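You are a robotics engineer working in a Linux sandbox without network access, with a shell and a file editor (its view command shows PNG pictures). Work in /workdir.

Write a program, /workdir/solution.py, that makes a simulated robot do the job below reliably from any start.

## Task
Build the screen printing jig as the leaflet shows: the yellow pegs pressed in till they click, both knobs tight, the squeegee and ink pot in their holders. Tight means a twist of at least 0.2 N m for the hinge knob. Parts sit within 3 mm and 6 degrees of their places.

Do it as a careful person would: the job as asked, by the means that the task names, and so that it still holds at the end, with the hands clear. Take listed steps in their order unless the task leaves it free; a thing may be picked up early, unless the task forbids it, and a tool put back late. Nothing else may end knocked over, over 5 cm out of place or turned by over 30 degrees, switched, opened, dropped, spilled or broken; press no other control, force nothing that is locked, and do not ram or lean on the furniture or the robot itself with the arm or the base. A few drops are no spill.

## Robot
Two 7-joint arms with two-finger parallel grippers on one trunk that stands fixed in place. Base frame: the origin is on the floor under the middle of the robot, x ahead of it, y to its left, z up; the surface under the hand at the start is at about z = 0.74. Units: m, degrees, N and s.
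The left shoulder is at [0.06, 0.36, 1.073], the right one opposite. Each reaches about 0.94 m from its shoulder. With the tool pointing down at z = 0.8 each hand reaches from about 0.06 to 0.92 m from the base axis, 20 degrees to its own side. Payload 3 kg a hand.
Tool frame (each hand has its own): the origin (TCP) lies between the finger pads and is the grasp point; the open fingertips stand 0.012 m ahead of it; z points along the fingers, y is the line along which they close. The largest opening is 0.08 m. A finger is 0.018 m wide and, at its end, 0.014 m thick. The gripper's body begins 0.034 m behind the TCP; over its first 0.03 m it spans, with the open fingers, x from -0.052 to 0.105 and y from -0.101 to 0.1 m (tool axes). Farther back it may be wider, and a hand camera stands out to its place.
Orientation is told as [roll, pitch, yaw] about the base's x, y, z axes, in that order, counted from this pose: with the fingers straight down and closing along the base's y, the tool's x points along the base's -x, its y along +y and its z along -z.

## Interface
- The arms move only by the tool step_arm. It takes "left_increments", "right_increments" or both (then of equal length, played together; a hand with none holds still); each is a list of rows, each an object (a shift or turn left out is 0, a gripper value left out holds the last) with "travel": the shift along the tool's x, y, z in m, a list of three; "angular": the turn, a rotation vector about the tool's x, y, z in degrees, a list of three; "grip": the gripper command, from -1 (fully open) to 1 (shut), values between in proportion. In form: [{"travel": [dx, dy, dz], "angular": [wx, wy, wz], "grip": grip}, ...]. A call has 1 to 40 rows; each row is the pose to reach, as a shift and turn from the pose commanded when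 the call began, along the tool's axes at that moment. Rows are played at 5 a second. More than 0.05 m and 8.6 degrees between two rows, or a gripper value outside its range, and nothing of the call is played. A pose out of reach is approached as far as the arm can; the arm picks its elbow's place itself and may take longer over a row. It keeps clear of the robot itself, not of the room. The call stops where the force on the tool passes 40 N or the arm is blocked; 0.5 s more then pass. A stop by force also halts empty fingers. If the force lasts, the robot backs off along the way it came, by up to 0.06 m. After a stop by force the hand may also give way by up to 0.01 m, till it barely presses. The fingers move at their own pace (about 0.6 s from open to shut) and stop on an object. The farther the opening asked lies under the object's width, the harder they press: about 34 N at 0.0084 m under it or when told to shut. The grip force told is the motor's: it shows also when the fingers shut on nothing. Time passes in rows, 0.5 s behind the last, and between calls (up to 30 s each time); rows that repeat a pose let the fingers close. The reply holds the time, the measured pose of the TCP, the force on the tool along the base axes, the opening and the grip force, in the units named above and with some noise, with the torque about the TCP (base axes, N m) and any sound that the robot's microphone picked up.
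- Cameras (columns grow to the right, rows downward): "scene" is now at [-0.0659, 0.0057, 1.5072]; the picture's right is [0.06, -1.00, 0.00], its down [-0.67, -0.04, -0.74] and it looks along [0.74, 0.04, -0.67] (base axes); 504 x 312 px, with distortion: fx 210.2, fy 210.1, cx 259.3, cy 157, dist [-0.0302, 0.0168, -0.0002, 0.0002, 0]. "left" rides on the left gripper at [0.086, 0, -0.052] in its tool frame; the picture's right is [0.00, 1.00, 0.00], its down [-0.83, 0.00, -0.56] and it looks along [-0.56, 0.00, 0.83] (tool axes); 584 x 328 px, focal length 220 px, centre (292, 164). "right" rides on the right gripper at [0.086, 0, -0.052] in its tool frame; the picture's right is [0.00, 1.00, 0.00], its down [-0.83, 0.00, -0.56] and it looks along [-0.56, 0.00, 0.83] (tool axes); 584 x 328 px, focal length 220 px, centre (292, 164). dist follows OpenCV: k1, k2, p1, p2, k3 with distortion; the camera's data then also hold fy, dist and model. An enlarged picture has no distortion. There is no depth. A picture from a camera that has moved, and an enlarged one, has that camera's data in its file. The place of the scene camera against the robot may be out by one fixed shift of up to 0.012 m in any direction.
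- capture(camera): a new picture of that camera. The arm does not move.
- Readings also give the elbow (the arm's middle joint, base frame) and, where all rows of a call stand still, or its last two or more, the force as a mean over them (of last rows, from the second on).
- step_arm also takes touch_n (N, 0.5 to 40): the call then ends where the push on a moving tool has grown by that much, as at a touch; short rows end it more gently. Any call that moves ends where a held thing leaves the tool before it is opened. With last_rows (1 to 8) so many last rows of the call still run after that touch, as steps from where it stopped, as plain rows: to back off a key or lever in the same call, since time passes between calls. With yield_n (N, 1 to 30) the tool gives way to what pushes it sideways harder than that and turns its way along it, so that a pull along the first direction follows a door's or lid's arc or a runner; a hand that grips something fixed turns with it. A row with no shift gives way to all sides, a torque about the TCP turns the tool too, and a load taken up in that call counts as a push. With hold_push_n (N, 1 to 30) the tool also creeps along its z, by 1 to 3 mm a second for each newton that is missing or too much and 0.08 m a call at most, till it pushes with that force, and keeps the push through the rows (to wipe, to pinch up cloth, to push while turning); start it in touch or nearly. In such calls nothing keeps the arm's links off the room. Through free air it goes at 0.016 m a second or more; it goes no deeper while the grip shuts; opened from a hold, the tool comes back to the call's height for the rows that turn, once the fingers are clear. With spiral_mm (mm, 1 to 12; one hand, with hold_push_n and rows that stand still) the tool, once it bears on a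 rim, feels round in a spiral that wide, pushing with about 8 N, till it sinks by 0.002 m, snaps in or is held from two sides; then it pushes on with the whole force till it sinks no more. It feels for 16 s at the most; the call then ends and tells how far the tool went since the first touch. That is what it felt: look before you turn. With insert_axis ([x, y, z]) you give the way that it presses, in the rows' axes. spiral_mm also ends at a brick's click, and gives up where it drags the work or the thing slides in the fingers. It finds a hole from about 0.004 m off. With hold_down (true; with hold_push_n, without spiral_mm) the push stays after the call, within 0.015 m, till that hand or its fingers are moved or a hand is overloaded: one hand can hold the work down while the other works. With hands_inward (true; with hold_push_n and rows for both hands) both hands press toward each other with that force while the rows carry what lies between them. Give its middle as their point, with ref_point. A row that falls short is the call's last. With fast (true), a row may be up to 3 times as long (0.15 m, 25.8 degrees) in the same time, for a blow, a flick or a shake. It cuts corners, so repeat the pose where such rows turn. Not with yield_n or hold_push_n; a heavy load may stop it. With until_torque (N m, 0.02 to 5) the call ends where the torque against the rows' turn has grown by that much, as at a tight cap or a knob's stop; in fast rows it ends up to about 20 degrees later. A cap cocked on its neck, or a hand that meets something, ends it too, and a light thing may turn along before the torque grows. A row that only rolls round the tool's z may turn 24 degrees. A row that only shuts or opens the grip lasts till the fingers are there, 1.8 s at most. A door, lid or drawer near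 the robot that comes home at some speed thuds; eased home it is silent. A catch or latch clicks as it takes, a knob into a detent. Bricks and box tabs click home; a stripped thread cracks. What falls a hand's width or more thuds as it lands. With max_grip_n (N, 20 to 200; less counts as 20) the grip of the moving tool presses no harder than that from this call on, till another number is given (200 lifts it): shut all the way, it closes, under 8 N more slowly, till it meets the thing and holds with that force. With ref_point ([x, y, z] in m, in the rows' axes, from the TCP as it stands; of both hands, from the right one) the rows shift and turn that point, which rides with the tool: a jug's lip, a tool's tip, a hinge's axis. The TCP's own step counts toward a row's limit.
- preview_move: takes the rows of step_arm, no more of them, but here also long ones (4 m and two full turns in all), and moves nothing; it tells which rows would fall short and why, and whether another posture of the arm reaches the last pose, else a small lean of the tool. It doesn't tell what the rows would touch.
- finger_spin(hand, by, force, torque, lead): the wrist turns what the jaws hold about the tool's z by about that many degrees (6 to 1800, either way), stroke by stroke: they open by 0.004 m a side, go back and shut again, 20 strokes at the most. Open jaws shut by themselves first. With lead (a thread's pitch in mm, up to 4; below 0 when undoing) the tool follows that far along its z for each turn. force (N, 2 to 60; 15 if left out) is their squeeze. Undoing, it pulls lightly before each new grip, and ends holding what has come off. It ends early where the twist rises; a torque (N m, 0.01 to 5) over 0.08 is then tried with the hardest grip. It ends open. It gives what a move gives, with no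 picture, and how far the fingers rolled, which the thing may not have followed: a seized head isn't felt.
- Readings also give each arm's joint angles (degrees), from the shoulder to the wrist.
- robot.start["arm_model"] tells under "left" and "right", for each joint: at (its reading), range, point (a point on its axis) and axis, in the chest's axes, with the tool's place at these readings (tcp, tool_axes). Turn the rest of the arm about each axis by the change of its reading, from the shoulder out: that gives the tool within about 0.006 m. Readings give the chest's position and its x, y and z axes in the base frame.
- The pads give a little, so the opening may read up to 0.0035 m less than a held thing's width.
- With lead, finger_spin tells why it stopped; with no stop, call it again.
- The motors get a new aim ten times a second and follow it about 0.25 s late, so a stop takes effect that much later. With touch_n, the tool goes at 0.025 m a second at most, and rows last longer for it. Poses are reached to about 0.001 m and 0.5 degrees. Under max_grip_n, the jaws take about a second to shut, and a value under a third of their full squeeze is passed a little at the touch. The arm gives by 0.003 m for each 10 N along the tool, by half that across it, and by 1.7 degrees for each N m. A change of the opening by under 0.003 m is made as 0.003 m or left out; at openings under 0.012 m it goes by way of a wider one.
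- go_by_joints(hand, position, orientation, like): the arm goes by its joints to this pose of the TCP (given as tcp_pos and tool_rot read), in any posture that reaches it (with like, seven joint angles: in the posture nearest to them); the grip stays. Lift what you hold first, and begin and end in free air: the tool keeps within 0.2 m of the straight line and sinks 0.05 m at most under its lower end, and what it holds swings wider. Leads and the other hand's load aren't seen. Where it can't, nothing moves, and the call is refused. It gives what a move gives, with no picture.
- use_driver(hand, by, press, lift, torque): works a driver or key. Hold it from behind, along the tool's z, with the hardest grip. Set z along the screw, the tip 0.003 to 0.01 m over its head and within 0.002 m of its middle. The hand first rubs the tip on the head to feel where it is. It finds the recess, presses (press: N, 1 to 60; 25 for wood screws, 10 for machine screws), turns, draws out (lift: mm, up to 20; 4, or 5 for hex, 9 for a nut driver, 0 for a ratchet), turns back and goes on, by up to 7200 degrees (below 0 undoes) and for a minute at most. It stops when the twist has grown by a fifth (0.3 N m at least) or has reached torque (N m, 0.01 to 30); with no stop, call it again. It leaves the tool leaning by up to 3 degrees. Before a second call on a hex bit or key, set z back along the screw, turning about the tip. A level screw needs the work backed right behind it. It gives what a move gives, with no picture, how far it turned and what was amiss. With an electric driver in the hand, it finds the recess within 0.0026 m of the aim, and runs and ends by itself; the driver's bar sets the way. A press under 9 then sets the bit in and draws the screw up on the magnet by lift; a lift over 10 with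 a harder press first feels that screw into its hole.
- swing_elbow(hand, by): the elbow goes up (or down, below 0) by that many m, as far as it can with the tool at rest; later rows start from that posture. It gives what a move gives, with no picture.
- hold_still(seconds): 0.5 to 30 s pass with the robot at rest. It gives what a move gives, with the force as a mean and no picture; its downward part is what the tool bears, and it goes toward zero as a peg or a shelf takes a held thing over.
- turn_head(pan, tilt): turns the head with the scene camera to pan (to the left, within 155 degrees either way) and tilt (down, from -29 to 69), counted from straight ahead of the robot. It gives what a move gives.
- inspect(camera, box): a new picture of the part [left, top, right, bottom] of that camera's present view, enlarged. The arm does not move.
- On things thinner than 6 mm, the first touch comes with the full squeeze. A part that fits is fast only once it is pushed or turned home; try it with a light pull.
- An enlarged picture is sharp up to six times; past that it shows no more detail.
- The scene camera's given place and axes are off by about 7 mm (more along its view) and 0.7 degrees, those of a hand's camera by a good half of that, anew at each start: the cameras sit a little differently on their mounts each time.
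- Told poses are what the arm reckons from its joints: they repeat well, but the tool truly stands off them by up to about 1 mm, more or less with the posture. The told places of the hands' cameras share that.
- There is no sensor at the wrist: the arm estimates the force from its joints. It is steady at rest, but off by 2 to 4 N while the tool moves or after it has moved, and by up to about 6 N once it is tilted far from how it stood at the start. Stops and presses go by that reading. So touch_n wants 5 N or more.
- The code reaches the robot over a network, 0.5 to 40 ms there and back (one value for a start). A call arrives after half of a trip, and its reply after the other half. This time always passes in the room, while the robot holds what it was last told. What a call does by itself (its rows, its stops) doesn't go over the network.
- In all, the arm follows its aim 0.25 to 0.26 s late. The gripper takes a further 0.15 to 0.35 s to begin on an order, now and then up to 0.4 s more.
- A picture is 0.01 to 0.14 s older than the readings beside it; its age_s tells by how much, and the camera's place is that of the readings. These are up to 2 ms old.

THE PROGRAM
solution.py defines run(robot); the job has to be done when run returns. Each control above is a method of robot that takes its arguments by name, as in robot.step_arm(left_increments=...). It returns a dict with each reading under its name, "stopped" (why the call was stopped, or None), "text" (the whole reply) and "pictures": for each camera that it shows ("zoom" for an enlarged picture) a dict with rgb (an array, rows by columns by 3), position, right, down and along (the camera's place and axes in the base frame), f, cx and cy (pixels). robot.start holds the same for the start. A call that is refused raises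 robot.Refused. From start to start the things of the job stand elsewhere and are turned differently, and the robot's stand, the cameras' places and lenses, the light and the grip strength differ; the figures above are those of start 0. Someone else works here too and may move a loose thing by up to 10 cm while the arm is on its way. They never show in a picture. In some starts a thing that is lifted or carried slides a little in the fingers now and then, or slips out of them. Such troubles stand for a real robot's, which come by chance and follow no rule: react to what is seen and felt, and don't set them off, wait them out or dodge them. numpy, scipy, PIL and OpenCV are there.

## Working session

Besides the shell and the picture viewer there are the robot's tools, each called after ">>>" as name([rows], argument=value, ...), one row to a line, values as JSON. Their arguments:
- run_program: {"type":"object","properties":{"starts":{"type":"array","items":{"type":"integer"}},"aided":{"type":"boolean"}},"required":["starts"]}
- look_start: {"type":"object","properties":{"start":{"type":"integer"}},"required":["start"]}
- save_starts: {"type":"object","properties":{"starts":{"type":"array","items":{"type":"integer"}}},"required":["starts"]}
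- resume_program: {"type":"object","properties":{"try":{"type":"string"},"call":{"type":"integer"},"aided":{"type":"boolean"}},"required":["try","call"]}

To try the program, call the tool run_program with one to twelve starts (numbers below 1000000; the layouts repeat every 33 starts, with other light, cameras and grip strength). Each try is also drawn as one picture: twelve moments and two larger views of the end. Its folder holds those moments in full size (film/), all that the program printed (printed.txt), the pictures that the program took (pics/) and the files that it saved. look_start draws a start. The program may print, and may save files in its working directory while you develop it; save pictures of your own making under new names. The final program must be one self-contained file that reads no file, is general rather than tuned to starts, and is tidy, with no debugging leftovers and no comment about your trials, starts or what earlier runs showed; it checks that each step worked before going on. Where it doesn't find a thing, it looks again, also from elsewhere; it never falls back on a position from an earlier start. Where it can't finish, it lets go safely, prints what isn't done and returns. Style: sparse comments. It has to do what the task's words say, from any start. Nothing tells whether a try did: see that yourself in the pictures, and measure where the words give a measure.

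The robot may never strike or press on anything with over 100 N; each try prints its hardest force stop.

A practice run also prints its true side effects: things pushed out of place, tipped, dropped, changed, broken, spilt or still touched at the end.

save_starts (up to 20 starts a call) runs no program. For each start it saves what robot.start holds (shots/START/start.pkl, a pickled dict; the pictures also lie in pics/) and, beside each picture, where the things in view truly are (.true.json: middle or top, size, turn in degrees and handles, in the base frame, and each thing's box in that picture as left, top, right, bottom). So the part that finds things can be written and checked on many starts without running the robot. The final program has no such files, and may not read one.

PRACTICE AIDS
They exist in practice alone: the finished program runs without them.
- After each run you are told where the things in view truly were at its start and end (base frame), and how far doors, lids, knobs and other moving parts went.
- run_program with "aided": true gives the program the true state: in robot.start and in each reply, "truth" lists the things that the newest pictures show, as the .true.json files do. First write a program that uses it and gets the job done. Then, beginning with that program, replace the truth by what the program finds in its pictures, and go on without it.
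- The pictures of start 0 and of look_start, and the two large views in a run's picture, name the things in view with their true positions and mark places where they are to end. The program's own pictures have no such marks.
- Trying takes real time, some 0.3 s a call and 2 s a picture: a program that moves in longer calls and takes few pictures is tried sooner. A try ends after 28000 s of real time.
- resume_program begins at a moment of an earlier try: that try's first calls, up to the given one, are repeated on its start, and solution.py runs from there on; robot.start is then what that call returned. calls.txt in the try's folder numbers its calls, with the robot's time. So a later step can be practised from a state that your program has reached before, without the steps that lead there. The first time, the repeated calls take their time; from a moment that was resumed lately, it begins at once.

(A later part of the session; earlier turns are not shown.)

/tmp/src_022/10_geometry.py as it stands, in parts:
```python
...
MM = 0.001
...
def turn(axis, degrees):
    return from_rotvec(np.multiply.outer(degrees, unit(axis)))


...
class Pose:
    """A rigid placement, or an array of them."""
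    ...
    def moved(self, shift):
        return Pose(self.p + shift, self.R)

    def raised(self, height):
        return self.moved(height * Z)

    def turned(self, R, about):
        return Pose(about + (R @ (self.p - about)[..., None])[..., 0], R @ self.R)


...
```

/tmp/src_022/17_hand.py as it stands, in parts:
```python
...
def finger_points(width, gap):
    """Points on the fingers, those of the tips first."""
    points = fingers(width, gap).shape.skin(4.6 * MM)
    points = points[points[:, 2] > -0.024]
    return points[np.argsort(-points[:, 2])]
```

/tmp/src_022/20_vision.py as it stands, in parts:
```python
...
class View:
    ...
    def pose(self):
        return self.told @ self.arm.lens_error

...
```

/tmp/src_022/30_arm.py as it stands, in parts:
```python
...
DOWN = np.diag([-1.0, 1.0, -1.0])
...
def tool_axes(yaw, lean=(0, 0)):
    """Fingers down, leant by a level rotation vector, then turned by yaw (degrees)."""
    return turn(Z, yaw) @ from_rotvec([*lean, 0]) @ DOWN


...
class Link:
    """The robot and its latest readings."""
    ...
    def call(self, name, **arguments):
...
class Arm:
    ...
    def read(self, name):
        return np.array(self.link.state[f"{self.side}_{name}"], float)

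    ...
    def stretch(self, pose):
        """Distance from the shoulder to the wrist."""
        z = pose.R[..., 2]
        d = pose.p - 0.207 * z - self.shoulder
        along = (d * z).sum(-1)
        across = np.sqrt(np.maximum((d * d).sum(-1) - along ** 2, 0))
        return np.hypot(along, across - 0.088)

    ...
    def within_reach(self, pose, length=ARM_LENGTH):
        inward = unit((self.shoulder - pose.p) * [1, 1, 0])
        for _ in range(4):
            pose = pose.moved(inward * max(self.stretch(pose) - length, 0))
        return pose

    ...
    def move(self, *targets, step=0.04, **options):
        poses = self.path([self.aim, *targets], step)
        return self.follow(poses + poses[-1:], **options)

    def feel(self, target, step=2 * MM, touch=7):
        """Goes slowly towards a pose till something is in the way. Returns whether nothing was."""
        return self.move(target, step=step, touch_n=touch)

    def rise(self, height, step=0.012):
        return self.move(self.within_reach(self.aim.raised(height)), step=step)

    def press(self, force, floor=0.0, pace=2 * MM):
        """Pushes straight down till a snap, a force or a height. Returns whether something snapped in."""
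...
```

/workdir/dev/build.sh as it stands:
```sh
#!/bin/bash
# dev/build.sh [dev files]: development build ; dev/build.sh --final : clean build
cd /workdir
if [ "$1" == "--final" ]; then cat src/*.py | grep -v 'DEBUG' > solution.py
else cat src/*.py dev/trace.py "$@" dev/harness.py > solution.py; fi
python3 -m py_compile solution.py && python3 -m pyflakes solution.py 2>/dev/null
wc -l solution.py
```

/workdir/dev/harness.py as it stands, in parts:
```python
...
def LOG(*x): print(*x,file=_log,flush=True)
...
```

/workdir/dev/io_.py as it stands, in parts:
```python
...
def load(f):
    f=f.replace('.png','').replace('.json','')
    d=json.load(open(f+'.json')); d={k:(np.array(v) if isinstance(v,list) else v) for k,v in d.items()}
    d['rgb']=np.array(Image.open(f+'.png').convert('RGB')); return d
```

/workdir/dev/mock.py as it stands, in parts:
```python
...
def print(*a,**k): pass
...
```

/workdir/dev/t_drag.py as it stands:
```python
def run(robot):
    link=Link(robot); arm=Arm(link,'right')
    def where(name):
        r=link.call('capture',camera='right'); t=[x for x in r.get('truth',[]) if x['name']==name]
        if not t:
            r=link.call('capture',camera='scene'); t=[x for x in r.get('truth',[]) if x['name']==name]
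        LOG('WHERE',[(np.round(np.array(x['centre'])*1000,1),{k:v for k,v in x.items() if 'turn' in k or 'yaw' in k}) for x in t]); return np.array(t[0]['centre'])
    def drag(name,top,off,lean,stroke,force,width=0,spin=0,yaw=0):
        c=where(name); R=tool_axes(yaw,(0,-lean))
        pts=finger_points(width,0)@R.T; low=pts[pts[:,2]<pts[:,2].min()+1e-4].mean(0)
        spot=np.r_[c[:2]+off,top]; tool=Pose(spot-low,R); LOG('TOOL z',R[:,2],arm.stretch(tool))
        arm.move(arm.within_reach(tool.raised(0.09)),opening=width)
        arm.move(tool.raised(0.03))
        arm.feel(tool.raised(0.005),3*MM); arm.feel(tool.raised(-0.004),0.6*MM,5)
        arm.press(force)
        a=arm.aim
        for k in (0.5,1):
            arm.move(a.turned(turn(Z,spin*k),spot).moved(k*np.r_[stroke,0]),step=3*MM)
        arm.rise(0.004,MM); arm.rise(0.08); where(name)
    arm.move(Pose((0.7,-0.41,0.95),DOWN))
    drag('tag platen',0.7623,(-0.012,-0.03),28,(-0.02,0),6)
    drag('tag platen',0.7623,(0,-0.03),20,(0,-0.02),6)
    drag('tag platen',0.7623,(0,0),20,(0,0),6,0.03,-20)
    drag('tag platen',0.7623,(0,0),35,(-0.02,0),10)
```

>>> resume_program(try="023_start23", call=378, aided=true)

```text
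start 23: the program ran to its end; ended at 679 s after 0 calls; force stops 0; side effects: none; picture: runs/024_start23/film.png
truly, at the start (base frame, m): printing jig base middle [0.782, -0.05, 0.771], turned -90.0 degrees; screen bumper middle [0.782, -0.414, 0.761], turned -3.0 degrees; tag platen middle [0.85, -0.409, 0.755], turned 179.0 degrees; hinge shim middle [0.671, 0.345, 0.76], turned -89.0 degrees; hinge block middle [0.672, 0.292, 0.759], turned -89.0 degrees; keeper plate middle [0.672, 0.239, 0.759], turned -89.0 degrees; hinge shim middle [0.678, -0.36, 0.752], turned -69.0 degrees; hinge block middle [0.671, -0.475, 0.759], turned 129.0 degrees; keeper plate middle [0.677, -0.295, 0.759], turned -90.0 degrees; tag screen middle [0.846, 0.233, 0.756], turned -89.0 degrees; tag squeegee middle [0.925, -0.321, 0.775], turned -65.0 degrees; sealed ink pot middle [0.671, 0.112, 0.77], turned 22.0 degrees; register peg middle [0.699, -0.211, 0.755], turned 64.0 degrees; register peg middle [0.749, -0.434, 0.755], turned -68.0 degrees; register peg middle [0.741, -0.342, 0.755], turned -73.0 degrees; hinge knob middle [0.673, 0.18, 0.757], turned -89.0 degrees
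truly, at the end (base frame, m): printing jig base middle [0.684, -0.054, 0.771], turned -90.0 degrees; screen bumper middle [0.577, -0.054, 0.759], turned 82.0 degrees; tag platen middle [0.899, -0.411, 0.755], turned 179.0 degrees; hinge shim middle [0.671, 0.345, 0.76], turned -89.0 degrees; hinge block middle [0.672, 0.292, 0.759], turned -89.0 degrees; keeper plate middle [0.672, 0.239, 0.759], turned -89.0 degrees; hinge shim middle [0.678, -0.36, 0.752], turned -69.0 degrees; hinge block middle [0.671, -0.475, 0.759], turned 129.0 degrees; keeper plate middle [0.677, -0.295, 0.759], turned -90.0 degrees; tag screen middle [0.846, 0.233, 0.756], turned -89.0 degrees; tag squeegee middle [0.925, -0.321, 0.775], turned -65.0 degrees; sealed ink pot middle [0.671, 0.112, 0.77], turned 22.0 degrees; register peg middle [0.701, -0.017, 0.758], turned -98.0 degrees; register peg middle [0.621, -0.017, 0.758], turned -147.0 degrees; register peg middle [0.596, -0.054, 0.758], turned -59.0 degrees; hinge knob middle [0.673, 0.18, 0.757], turned -89.0 degrees
KeyError: 'right'
```

```bash
cd /workdir && python3 - <<'E'
s=open('dev/t_drag.py').read()
s=s.replace("    link=Link(robot); arm","    robot.start={**robot.start,'pictures':{k:robot.capture(camera=k)['pictures'][k] for k in ('left','right')}}\n    link=Link(robot); arm")
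open('dev/t_drag.py','w').write(s)
E
dev/build.sh dev/t_drag.py; python3 -c "
import json,glob
d=json.load(open(glob.glob('/workdir/shots/0/pics/*scene.true.json')[0])); print(str(d)[:600])"
```

```text
2533 solution.py
{'time_s': 0.0, 'things': [{'name': 'printing jig base', 'centre': [0.732, 0.05, 0.771], 'size': [0.23, 0.24, 0.063], 'yaw': -90.0, 'tilt': 0, 'foot_top_z': [0.74, 0.803], 'box': [232, 138, 279, 178]}, {'name': 'screen bumper', 'centre': [0.697, -0.305, 0.761], 'size': [0.016, 0.016, 0.026], 'yaw': 44.0, 'tilt': 0, 'foot_top_z': [0.748, 0.774]}, {'name': 'tag platen', 'centre': [0.837, -0.389, 0.755], 'size': [0.056, 0.114, 0.014], 'yaw': -44.0, 'tilt': 0, 'foot_top_z': [0.748, 0.762], 'box': [326, 140, 349, 156]}, {'name': 'hinge shim', 'centre': [0.667, 0.469, 0.758], 'size': [0.022, 0.066, 
```

>>> resume_program(try="023_start23", call=378, aided=true)

```text
start 23: the program ran to its end; ended at 755 s after 62 calls; force stops 0; side effects: none; picture: runs/025_start23/film.png
truly, at the start (base frame, m): printing jig base middle [0.782, -0.05, 0.771], turned -90.0 degrees; screen bumper middle [0.782, -0.414, 0.761], turned -3.0 degrees; tag platen middle [0.85, -0.409, 0.755], turned 179.0 degrees; hinge shim middle [0.671, 0.345, 0.76], turned -89.0 degrees; hinge block middle [0.672, 0.292, 0.759], turned -89.0 degrees; keeper plate middle [0.672, 0.239, 0.759], turned -89.0 degrees; hinge shim middle [0.678, -0.36, 0.752], turned -69.0 degrees; hinge block middle [0.671, -0.475, 0.759], turned 129.0 degrees; keeper plate middle [0.677, -0.295, 0.759], turned -90.0 degrees; tag screen middle [0.846, 0.233, 0.756], turned -89.0 degrees; tag squeegee middle [0.925, -0.321, 0.775], turned -65.0 degrees; sealed ink pot middle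 [0.671, 0.112, 0.77], turned 22.0 degrees; register peg middle [0.699, -0.211, 0.755], turned 64.0 degrees; register peg middle [0.749, -0.434, 0.755], turned -68.0 degrees; register peg middle [0.741, -0.342, 0.755], turned -73.0 degrees; hinge knob middle [0.673, 0.18, 0.757], turned -89.0 degrees
truly, at the end (base frame, m): printing jig base middle [0.684, -0.054, 0.771], turned -90.0 degrees; screen bumper middle [0.577, -0.054, 0.759], turned 82.0 degrees; tag platen middle [0.898, -0.411, 0.755], turned 178.0 degrees; hinge shim middle [0.671, 0.345, 0.76], turned -89.0 degrees; hinge block middle [0.672, 0.292, 0.759], turned -89.0 degrees; keeper plate middle [0.672, 0.239, 0.759], turned -89.0 degrees; hinge shim middle [0.678, -0.36, 0.752], turned -69.0 degrees; hinge block middle [0.671, -0.475, 0.759], turned 129.0 degrees; keeper plate middle [0.677, -0.295, 0.759], turned -90.0 degrees; tag screen middle [0.846, 0.233, 0.756], turned -89.0 degrees; tag squeegee middle [0.925, -0.321, 0.775], turned -64.0 degrees; sealed ink pot middle [0.671, 0.112, 0.77], turned 22.0 degrees; register peg middle [0.701, -0.017, 0.758], turned -98.0 degrees; hinge knob middle [0.673, 0.18, 0.757], turned -89.0 degrees; hinge knob middle [0.736, -0.245, 0.757], turned 91.0 degrees; jig fittings board middle [0.792, -0.345, 0.755], turned -90.0 degrees
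```

```bash
cd /workdir && cut -c1-215 runs/025_start23/log.txt | grep -v capture
```

```text
  [3] t681(1.8) r step_a8  [ 699.5 -411.2  949.3] [-0.1  0.1 -0.2] F [ 0.9 -0.4  0.5] T [ 0.09  0.13 -0.05] w80.2 g0 q15,25,-22,105,11,52,-12 
WHERE [(array([ 899., -411.,  755.]), {'yaw': 179.0})]
TOOL z [ 0.47  0.   -0.88] 0.6766705368855715
  [5] t683(1.6) r step_a7  [ 889.4 -442.2  866.4] [ -0.2 -27.7   0. ] F [ 0.7  1.3 -0.3] T [-0.15 -0.07 -0.09] w0.0 g25 q2,56,-11,72,23,26,-19 
  [6] t684(1.0) r step_a3  [ 889.4 -441.1  807.5] [ -0.3 -28.    0. ] F [ 1.1 -1.2  1. ] T [ 0.21 -0.07  0.09] w0.0 g24 q1,63,-9,69,23,22,-20 
  [7] t687(2.2) r step_a10 {'touch_n': 7} [ 889.5 -439.9  782. ] [  0.3 -28.   -0.2] F [1.3 0.6 1.3] T [-0.02  0.04  0.1 ] w0.0 g25 q1,67,-8,66,23,21,-20 
  [8] t690(3.6) r step_a16 {'touch_n': 5} [ 889.3 -440.9  776.7] [  0.3 -28.   -0.2] F [-1.1  1.1  3.4] T [-0.02  0.    0.  ] w0.0 g25 q0,67,-8,66,23,21,-20 stopped in row 14: TOUCH~line
  [9] t691(1.3) r step_a1  [ 889.3 -440.9  776.7] [  0.2 -28.   -0.2] F [-1.5  1.3  4.9] T [-0.02  0.02  0.  ] w0.0 g26 q0,67,-8,66,23,20,-20 
  [10] t691(1.2) r step_a1  [ 889.3 -440.9  776.7] [  0.2 -28.1  -0.2] F [0.7 0.6 3.5] T [-0.02  0.08  0.02] w0.0 g25 q0,67,-8,66,23,20,-20 
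  [11] t692(1.2) r step_a1  [ 889.5 -440.9  776.7] [  0.2 -28.1  -0.2] F [1.3 0.6 5.3] T [-0.02  0.08  0.01] w0.0 g25 q0,67,-8,66,23,20,-20 
  [12] t693(1.3) r step_a1  [ 889.6 -440.9  776.7] [  0.2 -28.3  -0.2] F [-3.2  1.3 12. ] T [-0.03  0.05  0.  ] w0.0 g25 q0,67,-8,66,23,20,-21 
  [13] t694(1.2) r step_a1  [ 889.3 -440.8  776.7] [  0.2 -28.   -0.2] F [-1.   1.3  3.8] T [-0.09  0.   -0.05] w0.0 g25 q0,67,-8,66,23,21,-20 
## = press 6 False 
  [14] t695(2.4) r step_a5  [ 879.8 -440.9  776.7] [  0.3 -28.   -0.2] F [0.6 0.9 1.1] T [0.05 0.02 0.02] w0.0 g25 q0,65,-7,70,24,18,-22 
  [15] t696(1.9) r step_a5  [ 870.2 -441.   776.2] [  0.3 -28.   -0.2] F [2.  0.7 0.1] T [ 0.11  0.07 -0.01] w0.0 g25 q0,63,-7,74,24,17,-23 
  [16] t698(1.3) r step_a6  [ 870.3 -440.8  780.5] [  0.3 -28.   -0.2] F [ 2.2  0.9 -0.6] T [ 0.1  -0.03 -0.18] w0.0 g26 q0,63,-7,74,24,17,-22 
  [17] t700(1.7) r step_a8  [ 869.7 -440.5  860.6] [  0.2 -28.   -0.2] F [ 0.1 -0.5 -0.3] T [ 0.16 -0.18  0.05] w0.0 g25 q2,53,-9,79,22,21,-21 
WHERE [(array([ 899., -411.,  755.]), {'yaw': 178.0})]
WHERE [(array([ 899., -411.,  755.]), {'yaw': 178.0})]
TOOL z [ 0.34  0.   -0.94] 0.706545836983462
  [20] t701(1.1) r step_a3  [ 903.6 -440.7  866.7] [ -0.1 -20.2   0.3] F [-0.2  0.7  0.6] T [ 0.08 -0.06 -0.07] w0.0 g25 q1,63,-12,56,18,42,-14 
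  [21] t702(0.9) r step_a3  [ 903.5 -440.6  806.7] [ -0.1 -20.2   0.3] F [ 1.3 -0.7  0.2] T [0.25 0.05 0.04] w0.0 g25 q0,70,-11,52,18,39,-14 
  [22] t705(2.0) r step_a10 {'touch_n': 7} [ 903.4 -441.6  781.4] [ -0.1 -19.9  -0.1] F [1.4 0.7 0.9] T [ 0.06  0.05 -0.03] w0.0 g25 q0,74,-11,48,18,39,-13 
  [23] t709(3.9) r step_a16 {'touch_n': 5} [ 903.7 -441.5  776.2] [ -0.1 -19.8  -0.1] F [1.  0.6 0.3] T [0.07 0.06 0.08] w0.0 g25 q-0,75,-11,48,18,39,-13 stopped in row 16: TOUCH~line
  [24] t709(1.1) r step_a1  [ 904.  -441.4  776.2] [ -0.1 -19.9  -0.1] F [-0.6  0.7  4.3] T [0.07 0.11 0.08] w0.0 g25 q-0,75,-11,47,18,39,-13 
  [25] t710(1.2) r step_a1  [ 903.6 -441.4  776.2] [ -0.1 -20.   -0.1] F [1.8 0.1 4.1] T [0.09 0.05 0.07] w0.0 g25 q-0,75,-11,48,18,38,-13 
  [26] t711(1.2) r step_a1  [ 903.9 -441.4  776.2] [ -0.1 -20.   -0.1] F [1.2 0.8 5.6] T [0.13 0.07 0.09] w0.0 g25 q-0,75,-11,47,18,39,-13 
  [27] t712(1.2) r step_a1  [ 903.7 -441.4  776.2] [ -0.1 -20.1  -0.1] F [-4.4  0.9 12.4] T [0.13 0.12 0.09] w0.0 g25 q-0,75,-11,48,18,38,-13 
  [28] t712(1.2) r step_a1  [ 903.5 -441.4  776.2] [ -0.1 -19.8  -0.1] F [1.9 0.6 0.8] T [0.09 0.03 0.03] w0.0 g25 q-0,75,-11,48,18,39,-13 
## = press 6 False 
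  [29] t714(2.2) r step_a5  [ 903.6 -451.4  776.1] [ -0.1 -19.9  -0.1] F [1.1 2.  0.3] T [-0.1   0.14  0.03] w0.0 g25 q-1,76,-11,46,18,39,-14 
  [30] t715(1.6) r step_a5  [ 903.4 -461.1  776.4] [ -0.1 -19.9  -0.1] F [0.7 1.2 1.6] T [ 0.01  0.02 -0.01] w0.0 g25 q-2,76,-11,46,18,40,-14 
  [31] t717(1.5) r step_a6  [ 903.9 -461.2  779.9] [ -0.1 -19.9  -0.1] F [0.8 1.6 0.9] T [-0.09 -0.01  0.01] w0.0 g25 q-2,76,-11,46,18,40,-14 
  [32] t719(1.6) r step_a8  [ 904.1 -461.5  860.1] [ -0.1 -19.9  -0.1] F [2.1 0.5 0.9] T [ 0.08  0.14 -0.08] w0.0 g25 q-1,65,-11,54,17,43,-14 
WHERE [(array([ 899., -411.,  755.]), {'yaw': 178.0})]
WHERE [(array([ 899., -411.,  755.]), {'yaw': 178.0})]
TOOL z [ 0.34  0.   -0.94] 0.7040943050001702
  [35] t720(0.9) r step_a3  [ 903.1 -410.8  866.8] [  0. -20.   0.] F [1.4 0.8 0.5] T [ 0.03  0.06 -0.09] w30.0 g0 q3,62,-12,58,16,41,-11 
  [36] t721(1.0) r step_a3  [ 903.3 -411.1  806.6] [  0. -20.   0.] F [1.4 0.  0.5] T [0.13 0.09 0.12] w30.0 g0 q2,69,-11,54,16,38,-11 
  [37] t724(2.0) r step_a10 {'touch_n': 7} [ 903.2 -410.8  781.5] [  0. -20.   0.] F [0.9 0.7 1.3] T [-0.01 -0.01  0.11] w30.0 g0 q2,73,-10,51,16,37,-10 
  [38] t728(3.8) r step_a16 {'touch_n': 5} [ 903.  -410.7  776.1] [  0.  -19.9   0. ] F [1.4 0.7 2.2] T [0.08 0.06 0.14] w30.0 g0 q2,74,-10,50,16,37,-10 stopped in row 15: TOUCH~line
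  [39] t728(1.1) r step_a1  [ 903.2 -410.6  776.1] [  0. -20.   0.] F [2.4 0.8 4.5] T [0.08 0.05 0.16] w30.0 g0 q2,74,-10,50,16,37,-10 
  [40] t729(1.2) r step_a1  [ 902.8 -410.6  776.1] [  0.  -20.1   0. ] F [2.9 0.3 5.1] T [0.09 0.02 0.11] w30.0 g0 q2,74,-10,51,16,37,-10 
  [41] t730(1.2) r step_a1  [ 903.  -410.6  776.1] [  0. -20.   0.] F [1.2 0.7 6.4] T [0.05 0.06 0.09] w30.0 g0 q2,74,-10,50,16,37,-10 
  [42] t730(1.2) r step_a1  [ 903.  -410.5  776.1] [  0.  -19.9   0. ] F [1.5 0.6 2.9] T [0.05 0.02 0.08] w30.0 g0 q2,74,-10,50,16,37,-10 
## = press 6 False 
  [43] t731(1.6) r step_a3  [ 902.8 -411.9  776.3] [  0.2 -19.9 -10. ] F [1.4 0.  2.2] T [0.17 0.14 0.03] w30.0 g0 q4,74,-14,50,16,37,2 
  [44] t732(1.2) r step_a3  [ 902.8 -412.3  776.4] [ -0.2 -20.  -19.8] F [-0.1  1.7  1.1] T [-0.06 -0.06 -0.08] w30.0 g0 q7,76,-19,49,16,39,14 
  [45] t734(1.4) r step_a6  [ 903.  -412.2  780.5] [ -0.2 -20.  -19.8] F [0.5 1.1 0.7] T [-0.04  0.    0.02] w30.0 g0 q7,75,-19,49,16,39,14 
  [46] t736(1.7) r step_a8  [ 902.6 -412.1  859.6] [ -0.2 -20.  -19.8] F [ 1.2 -0.3  1.3] T [0.14 0.02 0.03] w30.0 g0 q8,65,-20,56,15,42,13 
WHERE [(array([ 899., -411.,  755.]), {'yaw': 178.0})]
WHERE [(array([ 899., -411.,  755.]), {'yaw': 178.0})]
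TOOL z [ 0.57  0.   -0.82] 0.6740155644200497
  [49] t738(1.2) r step_a5  [ 899.7 -411.1  868.5] [  0.4 -35.2  -0.3] F [ 0.7  0.4 -0.8] T [ 0.02 -0.09  0.04] w0.0 g25 q0,56,-4,75,18,14,-16 
  [50] t739(0.9) r step_a3  [ 900.4 -411.5  808.2] [  0.4 -35.1  -0.4] F [1.9 1.2 0.2] T [ 0.04 -0.1  -0.04] w0.0 g25 q-0,64,-3,70,17,11,-17 
  [51] t741(2.0) r step_a10 {'touch_n': 7} [ 899.3 -410.8  781.9] [ -0.2 -35.1   0. ] F [2.8 1.1 1. ] T [-0.07  0.08 -0.02] w0.0 g25 q-0,67,-3,68,17,10,-16 
  [52] t744(3.3) r step_a16 {'touch_n': 5} [ 899.  -411.   776.8] [ -0.2 -35.    0. ] F [1.6 1.3 2.2] T [0.08 0.09 0.09] w0.0 g25 q-0,68,-3,68,17,10,-16 stopped in row 13: TOUCH~line
  [53] t745(1.2) r step_a1  [ 899.1 -411.   776.8] [ -0.2 -35.1   0. ] F [2.1 1.4 4.6] T [0.07 0.07 0.1 ] w0.0 g25 q-0,68,-3,68,17,10,-16 
  [54] t746(1.3) r step_a1  [ 899.4 -411.   776.8] [ -0.2 -35.2   0. ] F [0.6 1.2 6.7] T [0.07 0.14 0.1 ] w0.0 g25 q-0,68,-3,67,17,10,-16 
  [55] t747(1.3) r step_a1  [ 899.3 -410.9  776.8] [ -0.2 -35.4   0. ] F [3.2 1.3 8.9] T [0.08 0.06 0.09] w0.0 g24 q-0,68,-3,68,17,9,-17 
  [56] t747(1.4) r step_a1  [ 899.3 -410.9  776.8] [ -0.2 -35.5   0. ] F [ 0.   1.2 10.7] T [0.08 0.16 0.1 ] w0.0 g25 q-0,68,-3,68,17,9,-17 
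  [57] t748(1.2) r step_a1  [ 899.1 -410.9  776.8] [ -0.2 -35.    0. ] F [2.3 1.3 3.1] T [0.11 0.11 0.09] w0.0 g25 q-0,68,-3,68,17,10,-16 
## = press 10 False 
  [58] t750(2.2) r step_a5  [ 890.  -411.5  776.8] [ -0.2 -35.   -0.1] F [3.5 0.  1.3] T [ 0.19  0.23 -0.02] w0.0 g25 q-1,66,-2,71,17,8,-17 
  [59] t751(1.7) r step_a5  [ 879.4 -410.9  777. ] [ -0.2 -35.1   0. ] F [ 2.5 -0.2  0.2] T [ 0.24  0.04 -0.01] w0.0 g25 q-1,64,-1,75,17,6,-18 
  [60] t753(1.3) r step_a6  [ 879.3 -410.7  780.5] [ -0.2 -35.1   0. ] F [ 0.9  0.1 -0.2] T [ 0.19 -0.11 -0.06] w0.0 g25 q-1,64,-1,76,17,6,-18 
  [61] t755(1.7) r step_a8  [ 878.8 -410.9  860.6] [ -0.2 -35.    0. ] F [ 0.1 -0.1  0.9] T [ 0.21 -0.01  0.14] w0.0 g25 q0,53,-3,82,17,10,-17 
WHERE [(array([ 898., -411.,  755.]), {'yaw': 178.0})]
real time 86.48648071289062
```

```bash
cd /workdir && python3 - <<'E'
s=open('dev/t_drag.py').read()
s=s.replace("""        arm.press(force)
        a=arm.aim
        for k in (0.5,1):
            arm.move(a.turned(turn(Z,spin*k),spot).moved(k*np.r_[stroke,0]),step=3*MM)
""","""        a=arm.aim.raised(-force*MM)
        arm.move(a,a.turned(turn(Z,spin),spot).moved(np.r_[stroke,0]),step=2*MM)
""")
s=s[:s.index("    drag('tag platen'")]+"""    drag('tag platen',0.7623,(-0.012,-0.03),28,(-0.02,0),2)
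    drag('tag platen',0.7623,(0,-0.03),20,(0,-0.02),2)
    drag('tag platen',0.7623,(0,0),20,(0,0),2,0.03,-20)
    drag('tag platen',0.7623,(0,0),30,(-0.02,0),3.5)
    drag('tag platen',0.7623,(0,0),12,(0.0,0.02),3.5)
"""
open('dev/t_drag.py','w').write(s)
E
dev/build.sh dev/t_drag.py
```

```text
2532 solution.py
```

>>> resume_program(try="023_start23", call=378, aided=true)

```text
start 23: the program ran to its end; ended at 759 s after 48 calls; force stops 0; side effects: none; picture: runs/026_start23/film.png
truly, at the start (base frame, m): printing jig base middle [0.782, -0.05, 0.771], turned -90.0 degrees; screen bumper middle [0.782, -0.414, 0.761], turned -3.0 degrees; tag platen middle [0.85, -0.409, 0.755], turned 179.0 degrees; hinge shim middle [0.671, 0.345, 0.76], turned -89.0 degrees; hinge block middle [0.672, 0.292, 0.759], turned -89.0 degrees; keeper plate middle [0.672, 0.239, 0.759], turned -89.0 degrees; hinge shim middle [0.678, -0.36, 0.752], turned -69.0 degrees; hinge block middle [0.671, -0.475, 0.759], turned 129.0 degrees; keeper plate middle [0.677, -0.295, 0.759], turned -90.0 degrees; tag screen middle [0.846, 0.233, 0.756], turned -89.0 degrees; tag squeegee middle [0.925, -0.321, 0.775], turned -65.0 degrees; sealed ink pot middle [0.671, 0.112, 0.77], turned 22.0 degrees; register peg middle [0.699, -0.211, 0.755], turned 64.0 degrees; register peg middle [0.749, -0.434, 0.755], turned -68.0 degrees; register peg middle [0.741, -0.342, 0.755], turned -73.0 degrees; hinge knob middle [0.673, 0.18, 0.757], turned -89.0 degrees
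truly, at the end (base frame, m): printing jig base middle [0.684, -0.054, 0.771], turned -90.0 degrees; screen bumper middle [0.577, -0.054, 0.759], turned 82.0 degrees; tag platen middle [0.884, -0.395, 0.755], turned 177.0 degrees; hinge shim middle [0.671, 0.345, 0.76], turned -89.0 degrees; hinge block middle [0.672, 0.292, 0.759], turned -89.0 degrees; keeper plate middle [0.672, 0.239, 0.759], turned -89.0 degrees; hinge shim middle [0.678, -0.36, 0.752], turned -69.0 degrees; hinge block middle [0.671, -0.475, 0.759], turned 129.0 degrees; keeper plate middle [0.677, -0.295, 0.759], turned -90.0 degrees; tag screen middle [0.846, 0.233, 0.756], turned -89.0 degrees; tag squeegee middle [0.925, -0.321, 0.775], turned -65.0 degrees; sealed ink pot middle [0.671, 0.112, 0.77], turned 22.0 degrees; register peg middle [0.701, -0.017, 0.758], turned -98.0 degrees; hinge knob middle [0.673, 0.18, 0.757], turned -89.0 degrees; hinge knob middle [0.736, -0.245, 0.757], turned 91.0 degrees; jig fittings board middle [0.792, -0.345, 0.755], turned -90.0 degrees
```

```bash
cd /workdir && cut -c1-150 runs/026_start23/log.txt | grep -v capture | grep -B1 -A3 -E "'touch_n': 5" | grep -v "'touch_n': 7"; grep WHERE runs/026_start23/log.txt
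```

```text
  [8] t690(4.2) r step_a16 {'touch_n': 5} [ 889.5 -441.   776.7] [  0.2 -28.   -0.3] F [ 0.8 -0.2  5.3] T [0.17 0.03 0.02] w0.0 g25 q0,68,-8,65,23,21,
  [9] t694(5.7) r step_a14  [ 871.8 -441.7  776.4] [  0.1 -28.6  -0.2] F [5.  0.5 8.2] T [ 0.16 -0.07  0.06] w0.0 g25 q1,64,-8,73,27,16,-24 
  [10] t696(3.0) r step_a6  [ 870.4 -441.5  776.4] [  0.1 -28.3  -0.2] F [2.5 0.2 3.8] T [ 0.19 -0.05  0.05] w0.0 g26 q1,63,-8,73,27,17,-24 
  [11] t698(1.9) r step_a8  [ 869.3 -440.9  855.8] [  0.1 -28.2  -0.2] F [ 2.   0.  -0.3] T [ 0.11  0.02 -0.06] w0.0 g25 q3,54,-10,79,26,21,-23 
--
  [17] t706(3.8) r step_a17 {'touch_n': 5} [ 897.1 -441.2  776.3] [  0.  -20.   -0.2] F [1.4 1.1 1.4] T [-0.01  0.09  0.01] w0.0 g25 q1,73,-13,53,21,3
  [18] t710(5.1) r step_a14  [ 896.9 -460.4  776.2] [  0.  -20.1  -0.3] F [0.7 3.6 4.2] T [-0.17  0.02 -0.03] w0.0 g26 q-0,73,-12,51,21,37,-16 
  [19] t711(2.2) r step_a6  [ 896.3 -460.1  778.4] [  0.  -20.   -0.2] F [1.2 1.3 0.3] T [ 0.    0.04 -0.04] w0.0 g25 q-0,73,-12,52,21,37,-16 
  [20] t713(1.6) r step_a8  [ 897.2 -460.8  858.5] [  0.  -20.   -0.2] F [0.9 0.7 0.4] T [ 0.12 -0.04 -0.02] w0.0 g25 q0,63,-13,58,20,41,-16 
--
  [26] t722(3.8) r step_a17 {'touch_n': 5} [ 897.9 -414.8  776.1] [  0.  -19.9   0.2] F [1.4 0.4 0.6] T [0.01 0.04 0.1 ] w30.0 g0 q3,72,-12,54,19,36,-
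  [27] t724(2.7) r step_a6  [ 897.6 -417.   776.1] [  0.1 -20.3 -19.9] F [0.2 0.6 4.6] T [-0.04  0.05  0.06] w30.0 g1 q8,74,-20,53,19,37,12 
  [28] t725(2.1) r step_a6  [ 897.1 -417.   778.2] [  0.1 -20.3 -19.9] F [1.  0.9 0.3] T [ 0.15  0.   -0.01] w30.0 g0 q8,73,-20,53,19,37,12 
  [29] t727(1.6) r step_a8  [ 897.3 -417.1  858.1] [  0.1 -20.3 -19.9] F [ 0.5  1.3 -0.2] T [-0.01 -0.1  -0.01] w30.0 g0 q10,63,-21,60,18,40,11 
--
  [35] t736(4.2) r step_a17 {'touch_n': 5} [ 894.3 -415.3  776.8] [ -0.1 -29.9  -0.2] F [0.3 0.1 6.5] T [-0.04  0.19  0.11] w0.0 g25 q2,68,-7,66,20,17
  [36] t739(5.4) r step_a14  [ 875.8 -414.8  776.7] [ -0.1 -30.5   0.1] F [ 1.4  1.9 12.7] T [ 0.1   0.18 -0.01] w0.0 g26 q1,64,-5,74,21,13,-19 
  [37] t741(2.8) r step_a6  [ 874.6 -415.   776.5] [ -0.1 -30.2   0.1] F [4.3 1.  4.7] T [ 0.11  0.22 -0.02] w0.0 g25 q1,63,-5,74,20,13,-19 
  [38] t743(1.9) r step_a8  [ 873.8 -415.2  853.6] [ -0.1 -30.    0.2] F [ 0.7  0.3 -0.3] T [ 0.04 -0.1  -0.1 ] w0.0 g25 q3,54,-8,80,22,18,-19 
--
  [44] t752(4.0) r step_a17 {'touch_n': 5} [ 892.8 -413.8  775.4] [ -0.1 -12.1   0.1] F [0.4 0.4 2. ] T [0.09 0.08 0.03] w0.0 g25 q1,78,-12,40,15,51,-
  [45] t755(6.2) r step_a14  [ 894.2 -395.7  775.3] [ -0.2 -12.2   0.1] F [-0.7 -3.4  7.7] T [0.16 0.   0.11] w0.0 g25 q2,78,-12,40,15,51,-7 
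  [46] t757(3.3) r step_a6  [ 891.8 -394.2  775.3] [ -0.1 -12.1   0.1] F [-0.1 -0.6  2. ] T [ 0.14 -0.08  0.07] w0.0 g25 q3,76,-12,43,15,50,-7 
  [47] t759(1.8) r step_a8  [ 891.5 -393.7  856.1] [ -0.1 -12.1   0.1] F [0.  0.9 0. ] T [ 0.03 -0.2   0.05] w0.0 g25 q4,66,-13,51,14,53,-8 
WHERE [(array([ 899., -411.,  755.]), {'yaw': 179.0})]
WHERE [(array([ 892., -411.,  755.]), {'yaw': 177.0})]
WHERE [(array([ 892., -411.,  755.]), {'yaw': 177.0})]
WHERE [(array([ 893., -415.,  755.]), {'yaw': 177.0})]
WHERE [(array([ 893., -415.,  755.]), {'yaw': 177.0})]
WHERE [(array([ 892., -415.,  755.]), {'yaw': 177.0})]
WHERE [(array([ 892., -415.,  755.]), {'yaw': 177.0})]
WHERE [(array([ 886., -414.,  755.]), {'yaw': 177.0})]
WHERE [(array([ 886., -414.,  755.]), {'yaw': 177.0})]
WHERE [(array([ 884., -395.,  755.]), {'yaw': 177.0})]
```

```bash
cd /workdir && cat > dev/t_drag.py <<'E'

def run(robot):
    robot.start={**robot.start,'pictures':{k:robot.capture(camera=k)['pictures'][k] for k in ('left','right')}}
    link=Link(robot); arm=Arm(link,'right')
    def where(name):
        r=link.call('capture',camera='right'); t=[x for x in r.get('truth',[]) if x['name']==name]
        return np.array(t[0]['centre']),t[0]['yaw']
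    def drag(name,top,off,lean,stroke,depth,width=0,step=2,roll=0):
        c,y0=where(name); R=tool_axes(0,(roll,-lean))
        pts=finger_points(width,0)@R.T; low=pts[pts[:,2]<pts[:,2].min()+1e-4].mean(0)
        spot=np.r_[c[:2]+off,top]; tool=Pose(spot-low,R)
        arm.move(arm.within_reach(tool.raised(0.05)),opening=width)
        arm.move(tool.raised(0.01)); arm.feel(tool.raised(-0.004),0.6*MM,5); z=arm.pose.p[2]-tool.p[2]
        a=arm.aim.raised(-depth*MM)
        arm.move(a,a.moved(np.r_[stroke,0]*MM),step=step*MM); F=arm.read('ft_force')
        arm.rise(0.008,MM); arm.rise(0.05); c2,y1=where(name)
        LOG('RES lean',lean,'roll',roll,'stroke',stroke,'depth',depth,'w',width,'step',step,'touch %.1f'%(z*1000),'F',F-arm.read('ft_force'),'moved',(c2-c)[:2]*1000,y1-y0,'st %.3f'%arm.stretch(tool))
    arm.move(Pose((0.7,-0.41,0.95),DOWN))
    P='tag platen',0.7623
    drag(*P,(-0.018,-0.02),15,(-20,0),3.5)
    drag(*P,(-0.012,-0.02),20,(-20,0),6)
    drag(*P,(0,-0.02),30,(-20,0),6)
    drag(*P,(0,-0.02),30,(0,-20),3.5)
    drag(*P,(0,0),30,(0,20),3.5)
    drag(*P,(0,0),20,(0,-20),3.5)
    drag(*P,(0,0),20,(0,20),6)
    drag(*P,(-0.01,0),10,(-20,0),3.5)
    drag(*P,(-0.01,0),10,(20,0),3.5)
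    drag(*P,(0,0),20,(-20,0),3.5,step=0.7)
    drag(*P,(0,0),20,(20,0),3.5,step=6)
    drag(*P,(0,0),20,(-20,0),3.5,roll=8)
    drag(*P,(0,0),40,(0,-20),3.5)
E
dev/build.sh dev/t_drag.py
```

```text
2539 solution.py
```

>>> resume_program(try="023_start23", call=378, aided=true)

```text
start 23: the program ran to its end; ended at 879 s after 107 calls; force stops 0; side effects: none; picture: runs/027_start23/film.png
truly, at the start (base frame, m): printing jig base middle [0.782, -0.05, 0.771], turned -90.0 degrees; screen bumper middle [0.782, -0.414, 0.761], turned -3.0 degrees; tag platen middle [0.85, -0.409, 0.755], turned 179.0 degrees; hinge shim middle [0.671, 0.345, 0.76], turned -89.0 degrees; hinge block middle [0.672, 0.292, 0.759], turned -89.0 degrees; keeper plate middle [0.672, 0.239, 0.759], turned -89.0 degrees; hinge shim middle [0.678, -0.36, 0.752], turned -69.0 degrees; hinge block middle [0.671, -0.475, 0.759], turned 129.0 degrees; keeper plate middle [0.677, -0.295, 0.759], turned -90.0 degrees; tag screen middle [0.846, 0.233, 0.756], turned -89.0 degrees; tag squeegee middle [0.925, -0.321, 0.775], turned -65.0 degrees; sealed ink pot middle [0.671, 0.112, 0.77], turned 22.0 degrees; register peg middle [0.699, -0.211, 0.755], turned 64.0 degrees; register peg middle [0.749, -0.434, 0.755], turned -68.0 degrees; register peg middle [0.741, -0.342, 0.755], turned -73.0 degrees; hinge knob middle [0.673, 0.18, 0.757], turned -89.0 degrees
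truly, at the end (base frame, m): printing jig base middle [0.684, -0.054, 0.771], turned -90.0 degrees; screen bumper middle [0.577, -0.054, 0.759], turned 82.0 degrees; tag platen middle [0.86, -0.396, 0.755], turned 180.0 degrees; hinge shim middle [0.671, 0.345, 0.76], turned -89.0 degrees; hinge block middle [0.672, 0.292, 0.759], turned -89.0 degrees; keeper plate middle [0.672, 0.239, 0.759], turned -89.0 degrees; hinge shim middle [0.678, -0.36, 0.752], turned -69.0 degrees; hinge block middle [0.671, -0.475, 0.759], turned 129.0 degrees; keeper plate middle [0.677, -0.295, 0.759], turned -90.0 degrees; tag screen middle [0.846, 0.233, 0.756], turned -89.0 degrees; tag squeegee middle [0.925, -0.321, 0.775], turned -65.0 degrees; sealed ink pot middle [0.671, 0.112, 0.77], turned 22.0 degrees; register peg middle [0.701, -0.017, 0.758], turned -98.0 degrees; hinge knob middle [0.673, 0.18, 0.757], turned -89.0 degrees; hinge knob middle [0.736, -0.245, 0.757], turned 91.0 degrees; jig fittings board middle [0.792, -0.345, 0.755], turned -90.0 degrees
```

```bash
cd /workdir && grep RES runs/027_start23/log.txt
```

```text
RES lean 15 roll 0 stroke (-20, 0) depth 3.5 w 0 step 2 touch -0.5 F [1.6 0.5 5.2] moved [-3.  1.] 1.0 st 0.702
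RES lean 20 roll 0 stroke (-20, 0) depth 6 w 0 step 2 touch -0.4 F [6.2 0.6 6.8] moved [-16.  -1.] -1.0 st 0.691
RES lean 30 roll 0 stroke (-20, 0) depth 6 w 0 step 2 touch -0.5 F [ 4.2  0.3 11.8] moved [-6.  0.] 0.0 st 0.665
RES lean 30 roll 0 stroke (0, -20) depth 3.5 w 0 step 2 touch -0.7 F [1.7 4.2 9.5] moved [-1. -2.] -1.0 st 0.659
RES lean 30 roll 0 stroke (0, 20) depth 3.5 w 0 step 2 touch -0.7 F [-1.4 -1.   4.8] moved [1. 3.] 0.0 st 0.657
RES lean 20 roll 0 stroke (0, -20) depth 3.5 w 0 step 2 touch -0.6 F [0.4 1.9 4.4] moved [ 0. -1.] 0.0 st 0.680
RES lean 20 roll 0 stroke (0, 20) depth 6 w 0 step 2 touch -0.5 F [ 1.6 -6.   7.3] moved [-1. 17.] 1.0 st 0.680
RES lean 10 roll 0 stroke (-20, 0) depth 3.5 w 0 step 2 touch -0.6 F [0.  0.  5.3] moved [-15.  -1.] 0.0 st 0.697
RES lean 10 roll 0 stroke (20, 0) depth 3.5 w 0 step 2 touch -0.5 F [-5.7  0.5  7. ] moved [19.  0.] 1.0 st 0.682
RES lean 20 roll 0 stroke (-20, 0) depth 3.5 w 0 step 0.7 touch -0.4 F [-0.1 -1.7  6.9] moved [-3.  0.] 0.0 st 0.682
RES lean 20 roll 0 stroke (20, 0) depth 3.5 w 0 step 6 touch -0.4 F [-5.   0.7  6.9] moved [5. 0.] 0.0 st 0.679
RES lean 20 roll 8 stroke (-20, 0) depth 3.5 w 0 step 2 touch -0.9 F [ 3.5 -0.5  3.8] moved [-19.   1.] 0.0 st 0.684
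RES lean 40 roll 0 stroke (0, -20) depth 3.5 w 0 step 2 touch -0.7 F [ 0.1  4.  10.1] moved [ 0. -2.] 0.0 st 0.630
```

```bash
cd /workdir && python3 - <<'E'
s=open('dev/t_drag.py').read()
s=s[:s.index("    drag(*P")]+"""    drag(*P,(-0.012,-0.02),20,(-20,0),3.5,roll=8)
    drag(*P,(0,-0.02),30,(-20,0),3.5,roll=8)
    drag(*P,(0,-0.02),30,(0,-20),3.5,roll=-8)
    drag(*P,(0,0),40,(0,20),3.5,roll=8)
    drag(*P,(0,0),30,(20,0),3.5,roll=15)
    drag(*P,(0,-0.01),30,(-20,0),3.5,roll=15)
    drag(*P,(0,0),40,(0,-20),3.5,roll=15)
    drag(*P,(0,0),20,(0,20),3.5,roll=4)
    drag(*P,(0,0),20,(-20,0),2,roll=8)
    drag(*P,(0,0),20,(20,0),6,roll=8)
    drag(*P,(0,0),30,(-20,0),3.5,0.02,roll=8)
    drag(*P,(0,0),0,(0,-20),3.5)
    drag(*P,(0,0),5,(0,20),3.5)
    drag(*P,(0,0),0,(20,0),3.5,roll=15)
    drag(*P,(0,0),20,(-20,0),3.5,0.02)
"""
open('dev/t_drag.py','w').write(s)
E
dev/build.sh dev/t_drag.py
```

```text
2541 solution.py
```

>>> resume_program(try="023_start23", call=378, aided=true)

```text
start 23: the program ran to its end; ended at 907 s after 123 calls; force stops 0; side effects: none; picture: runs/028_start23/film.png
truly, at the start (base frame, m): printing jig base middle [0.782, -0.05, 0.771], turned -90.0 degrees; screen bumper middle [0.782, -0.414, 0.761], turned -3.0 degrees; tag platen middle [0.85, -0.409, 0.755], turned 179.0 degrees; hinge shim middle [0.671, 0.345, 0.76], turned -89.0 degrees; hinge block middle [0.672, 0.292, 0.759], turned -89.0 degrees; keeper plate middle [0.672, 0.239, 0.759], turned -89.0 degrees; hinge shim middle [0.678, -0.36, 0.752], turned -69.0 degrees; hinge block middle [0.671, -0.475, 0.759], turned 129.0 degrees; keeper plate middle [0.677, -0.295, 0.759], turned -90.0 degrees; tag screen middle [0.846, 0.233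, 0.756], turned -89.0 degrees; tag squeegee middle [0.925, -0.321, 0.775], turned -65.0 degrees; sealed ink pot middle [0.671, 0.112, 0.77], turned 22.0 degrees; register peg middle [0.699, -0.211, 0.755], turned 64.0 degrees; register peg middle [0.749, -0.434, 0.755], turned -68.0 degrees; register peg middle [0.741, -0.342, 0.755], turned -73.0 degrees; hinge knob middle [0.673, 0.18, 0.757], turned -89.0 degrees
truly, at the end (base frame, m): printing jig base middle [0.684, -0.054, 0.771], turned -90.0 degrees; screen bumper middle [0.577, -0.054, 0.759], turned 82.0 degrees; tag platen middle [0.848, -0.416, 0.755], turned 173.0 degrees; hinge shim middle [0.671, 0.345, 0.76], turned -89.0 degrees; hinge block middle [0.672, 0.292, 0.759], turned -89.0 degrees; keeper plate middle [0.672, 0.239, 0.759], turned -89.0 degrees; hinge shim middle [0.678, -0.36, 0.752], turned -69.0 degrees; hinge block middle [0.671, -0.475, 0.759], turned 129.0 degrees; keeper plate middle [0.677, -0.295, 0.759], turned -90.0 degrees; tag screen middle [0.846, 0.233, 0.756], turned -89.0 degrees; tag squeegee middle [0.925, -0.321, 0.775], turned -65.0 degrees; sealed ink pot middle [0.671, 0.112, 0.77], turned 22.0 degrees; register peg middle [0.701, -0.017, 0.758], turned -98.0 degrees; hinge knob middle [0.673, 0.18, 0.757], turned -89.0 degrees; hinge knob middle [0.736, -0.245, 0.757], turned 91.0 degrees; jig fittings board middle [0.792, -0.345, 0.755], turned -90.0 degrees
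```

```bash
cd /workdir && grep RES runs/028_start23/log.txt
```

```text
RES lean 20 roll 8 stroke (-20, 0) depth 3.5 w 0 step 2 touch -0.7 F [ 6.6 -0.5  8.5] moved [-19.   0.] -2.0 st 0.694
RES lean 30 roll 8 stroke (-20, 0) depth 3.5 w 0 step 2 touch -0.9 F [2.2 0.  4.5] moved [-20.   0.] 0.0 st 0.665
RES lean 30 roll -8 stroke (0, -20) depth 3.5 w 0 step 2 touch -0.6 F [0.4 5.7 6. ] moved [  1. -20.] -1.0 st 0.645
RES lean 40 roll 8 stroke (0, 20) depth 3.5 w 0 step 2 touch -0.8 F [-1.5 -4.2  7. ] moved [ 1. 20.] 1.0 st 0.632
RES lean 30 roll 15 stroke (20, 0) depth 3.5 w 0 step 2 touch -0.8 F [-5.6  0.8  7.6] moved [19.  0.] -5.0 st 0.648
RES lean 30 roll 15 stroke (-20, 0) depth 3.5 w 0 step 2 touch -0.9 F [4.7 1.3 5.7] moved [-20.   0.] 0.0 st 0.667
RES lean 40 roll 15 stroke (0, -20) depth 3.5 w 0 step 2 touch -1.1 F [-2.2  7.5 10.5] moved [  0. -20.] -1.0 st 0.632
RES lean 20 roll 4 stroke (0, 20) depth 3.5 w 0 step 2 touch -0.8 F [ 0.5 -5.4  3.9] moved [-1. 20.] 1.0 st 0.668
RES lean 20 roll 8 stroke (-20, 0) depth 2 w 0 step 2 touch -0.8 F [1.9 0.  3. ] moved [-20.   0.] 0.0 st 0.666
RES lean 20 roll 8 stroke (20, 0) depth 6 w 0 step 2 touch -0.8 F [-4.  -0.2 10.3] moved [20. -1.] 1.0 st 0.647
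RES lean 30 roll 8 stroke (-20, 0) depth 3.5 w 0.02 step 2 touch -0.7 F [4.7 0.1 5.7] moved [-19.   1.] 1.0 st 0.643
RES lean 0 roll 0 stroke (0, -20) depth 3.5 w 0 step 2 touch -0.4 F [-0.4  4.5  7.6] moved [  0. -20.] 0.0 st 0.701
RES lean 5 roll 0 stroke (0, 20) depth 3.5 w 0 step 2 touch -0.3 F [ 0.4 -1.5  5.3] moved [ 1. 14.] 0.0 st 0.694
RES lean 0 roll 15 stroke (20, 0) depth 3.5 w 0 step 2 touch -0.8 F [-7.3  0.2  7.1] moved [9. 1.] -1.0 st 0.707
RES lean 20 roll 0 stroke (-20, 0) depth 3.5 w 0.02 step 2 touch -0.6 F [3.3 0.  4.7] moved [-3.  0.] 0.0 st 0.657
```

```bash
cd /workdir && cat dev/ed.py && sed -n 1,271p src/10_geometry.py | grep -n -A12 -E "^def (grid|lattice|circle|stack|flat|spins|ramp)|def holds|def __matmul__" | head -150
```

```text
def sub(path, old, new):
    s=open(path).read()
    assert s.count(old)==1, (path, old, s.count(old))
    open(path,'w').write(s.replace(old,new))
def between(path, start, end, new):
    s=open(path).read()
    assert s.count(start)==1, (path, start, s.count(start))
    i=s.index(start); j=s.index(end,i+len(start)) if end else len(s)
    open(path,'w').write(s[:i]+new+s[j:])
G,P,H,V,A,L,B,J=['src/'+f+'.py' for f in '10_geometry 15_parts 17_hand 20_vision 30_arm 40_plan 50_bench 60_job'.split()]
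66:def circle(radius, count=12):
67-    return turn(Z, np.arange(count) * 360 / count) @ X * radius
68-
69-
70:def grid(xs, ys, zs):
71-    return np.stack(np.meshgrid(xs, ys, zs, indexing="ij"), -1).reshape(-1, 3).astype(float)
72-
73-
74:def lattice(low, high, pitch):
75-    """Points from one corner of a box to the other, at most the pitch apart."""
76-    return grid(*[np.linspace(a, b, int(np.ceil((b - a) / pitch - 1e-6)) + 1) for a, b in zip(low, high)])
77-
78-
79:def ramp(x, zero, one):
80-    return np.clip((x - zero) / (one - zero), 0, 1)
81-
82-
83-def beyond(v, limit):
84-    """The part of a vector that exceeds a length."""
85-    return unit(v) * max(norm(v) - limit, 0)
86-
87-
88-class Pose:
89-    """A rigid placement, or an array of them."""
90-
91-    def __init__(self, p=(0, 0, 0), R=np.eye(3)):
--
94:    def __matmul__(self, other):
95-        if isinstance(other, Pose):
96-            return Pose(self.p + (self.R @ other.p[..., None])[..., 0], self.R @ other.R)
97-        return np.asarray(other, float) @ self.R.swapaxes(-1, -2) + (self.p[:, None] if self.p.ndim > 1 else self.p)
98-
99-    def __getitem__(self, index):
100-        return Pose(self.p[index], self.R[index])
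101-
102-    def __len__(self):
103-        return len(self.p)
104-
105-    def inv(self):
106-        back = self.R.swapaxes(-1, -2)
--
119:def flat(x, y, z, yaw=0.0):
120-    return Pose((x, y, z), turn(Z, yaw))
121-
122-
123:def stack(poses):
124-    return Pose([pose.p for pose in poses], [pose.R for pose in poses])
125-
126-
127:def spins(degrees):
128-    return Pose(np.zeros((len(degrees), 3)), turn(Z, degrees))
129-
130-
131-class Shape:
132-    """Boxes and rods (given in mm), with the edges and the coloured spots that a camera can see of them."""
133-
134-    def __init__(self, pitch=3.0):
135-        self.pitch = pitch
136-        self.boxes, self.rods = [], []
137-        self.edges = np.zeros((0, 12))  # centre of the rounding, tangent, outward, radius, side, weight
138-        self.spots, self.colours = np.zeros((0, 6)), np.zeros(0, int)
139-
--
221:    def holds(self, points, grow):
222-        inside = np.zeros(points.shape[:-1], bool)
223-        for span, _ in self.boxes:
224-            inside |= ((points > span[0] - grow) & (points < span[1] + grow)).all(-1)
225-        for start, axis, length, radius, _ in self.rods:
226-            h = (points - start) @ axis
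227-            inside |= (h > -grow) & (h < length + grow) & (norm(points - start - h[..., None] * axis) < radius + grow)
228-        return inside
229-
230-    def outline(self, eye, most=None):
231-        """The edge points that the eye sees, their tangents and their weights."""
232-        edges = self.edges if most is None else self.edges[::-(-len(self.edges) // most)]
233-        centre, tangent, outward = edges[:, 0:3], edges[:, 3:6], edges[:, 6:9]
```

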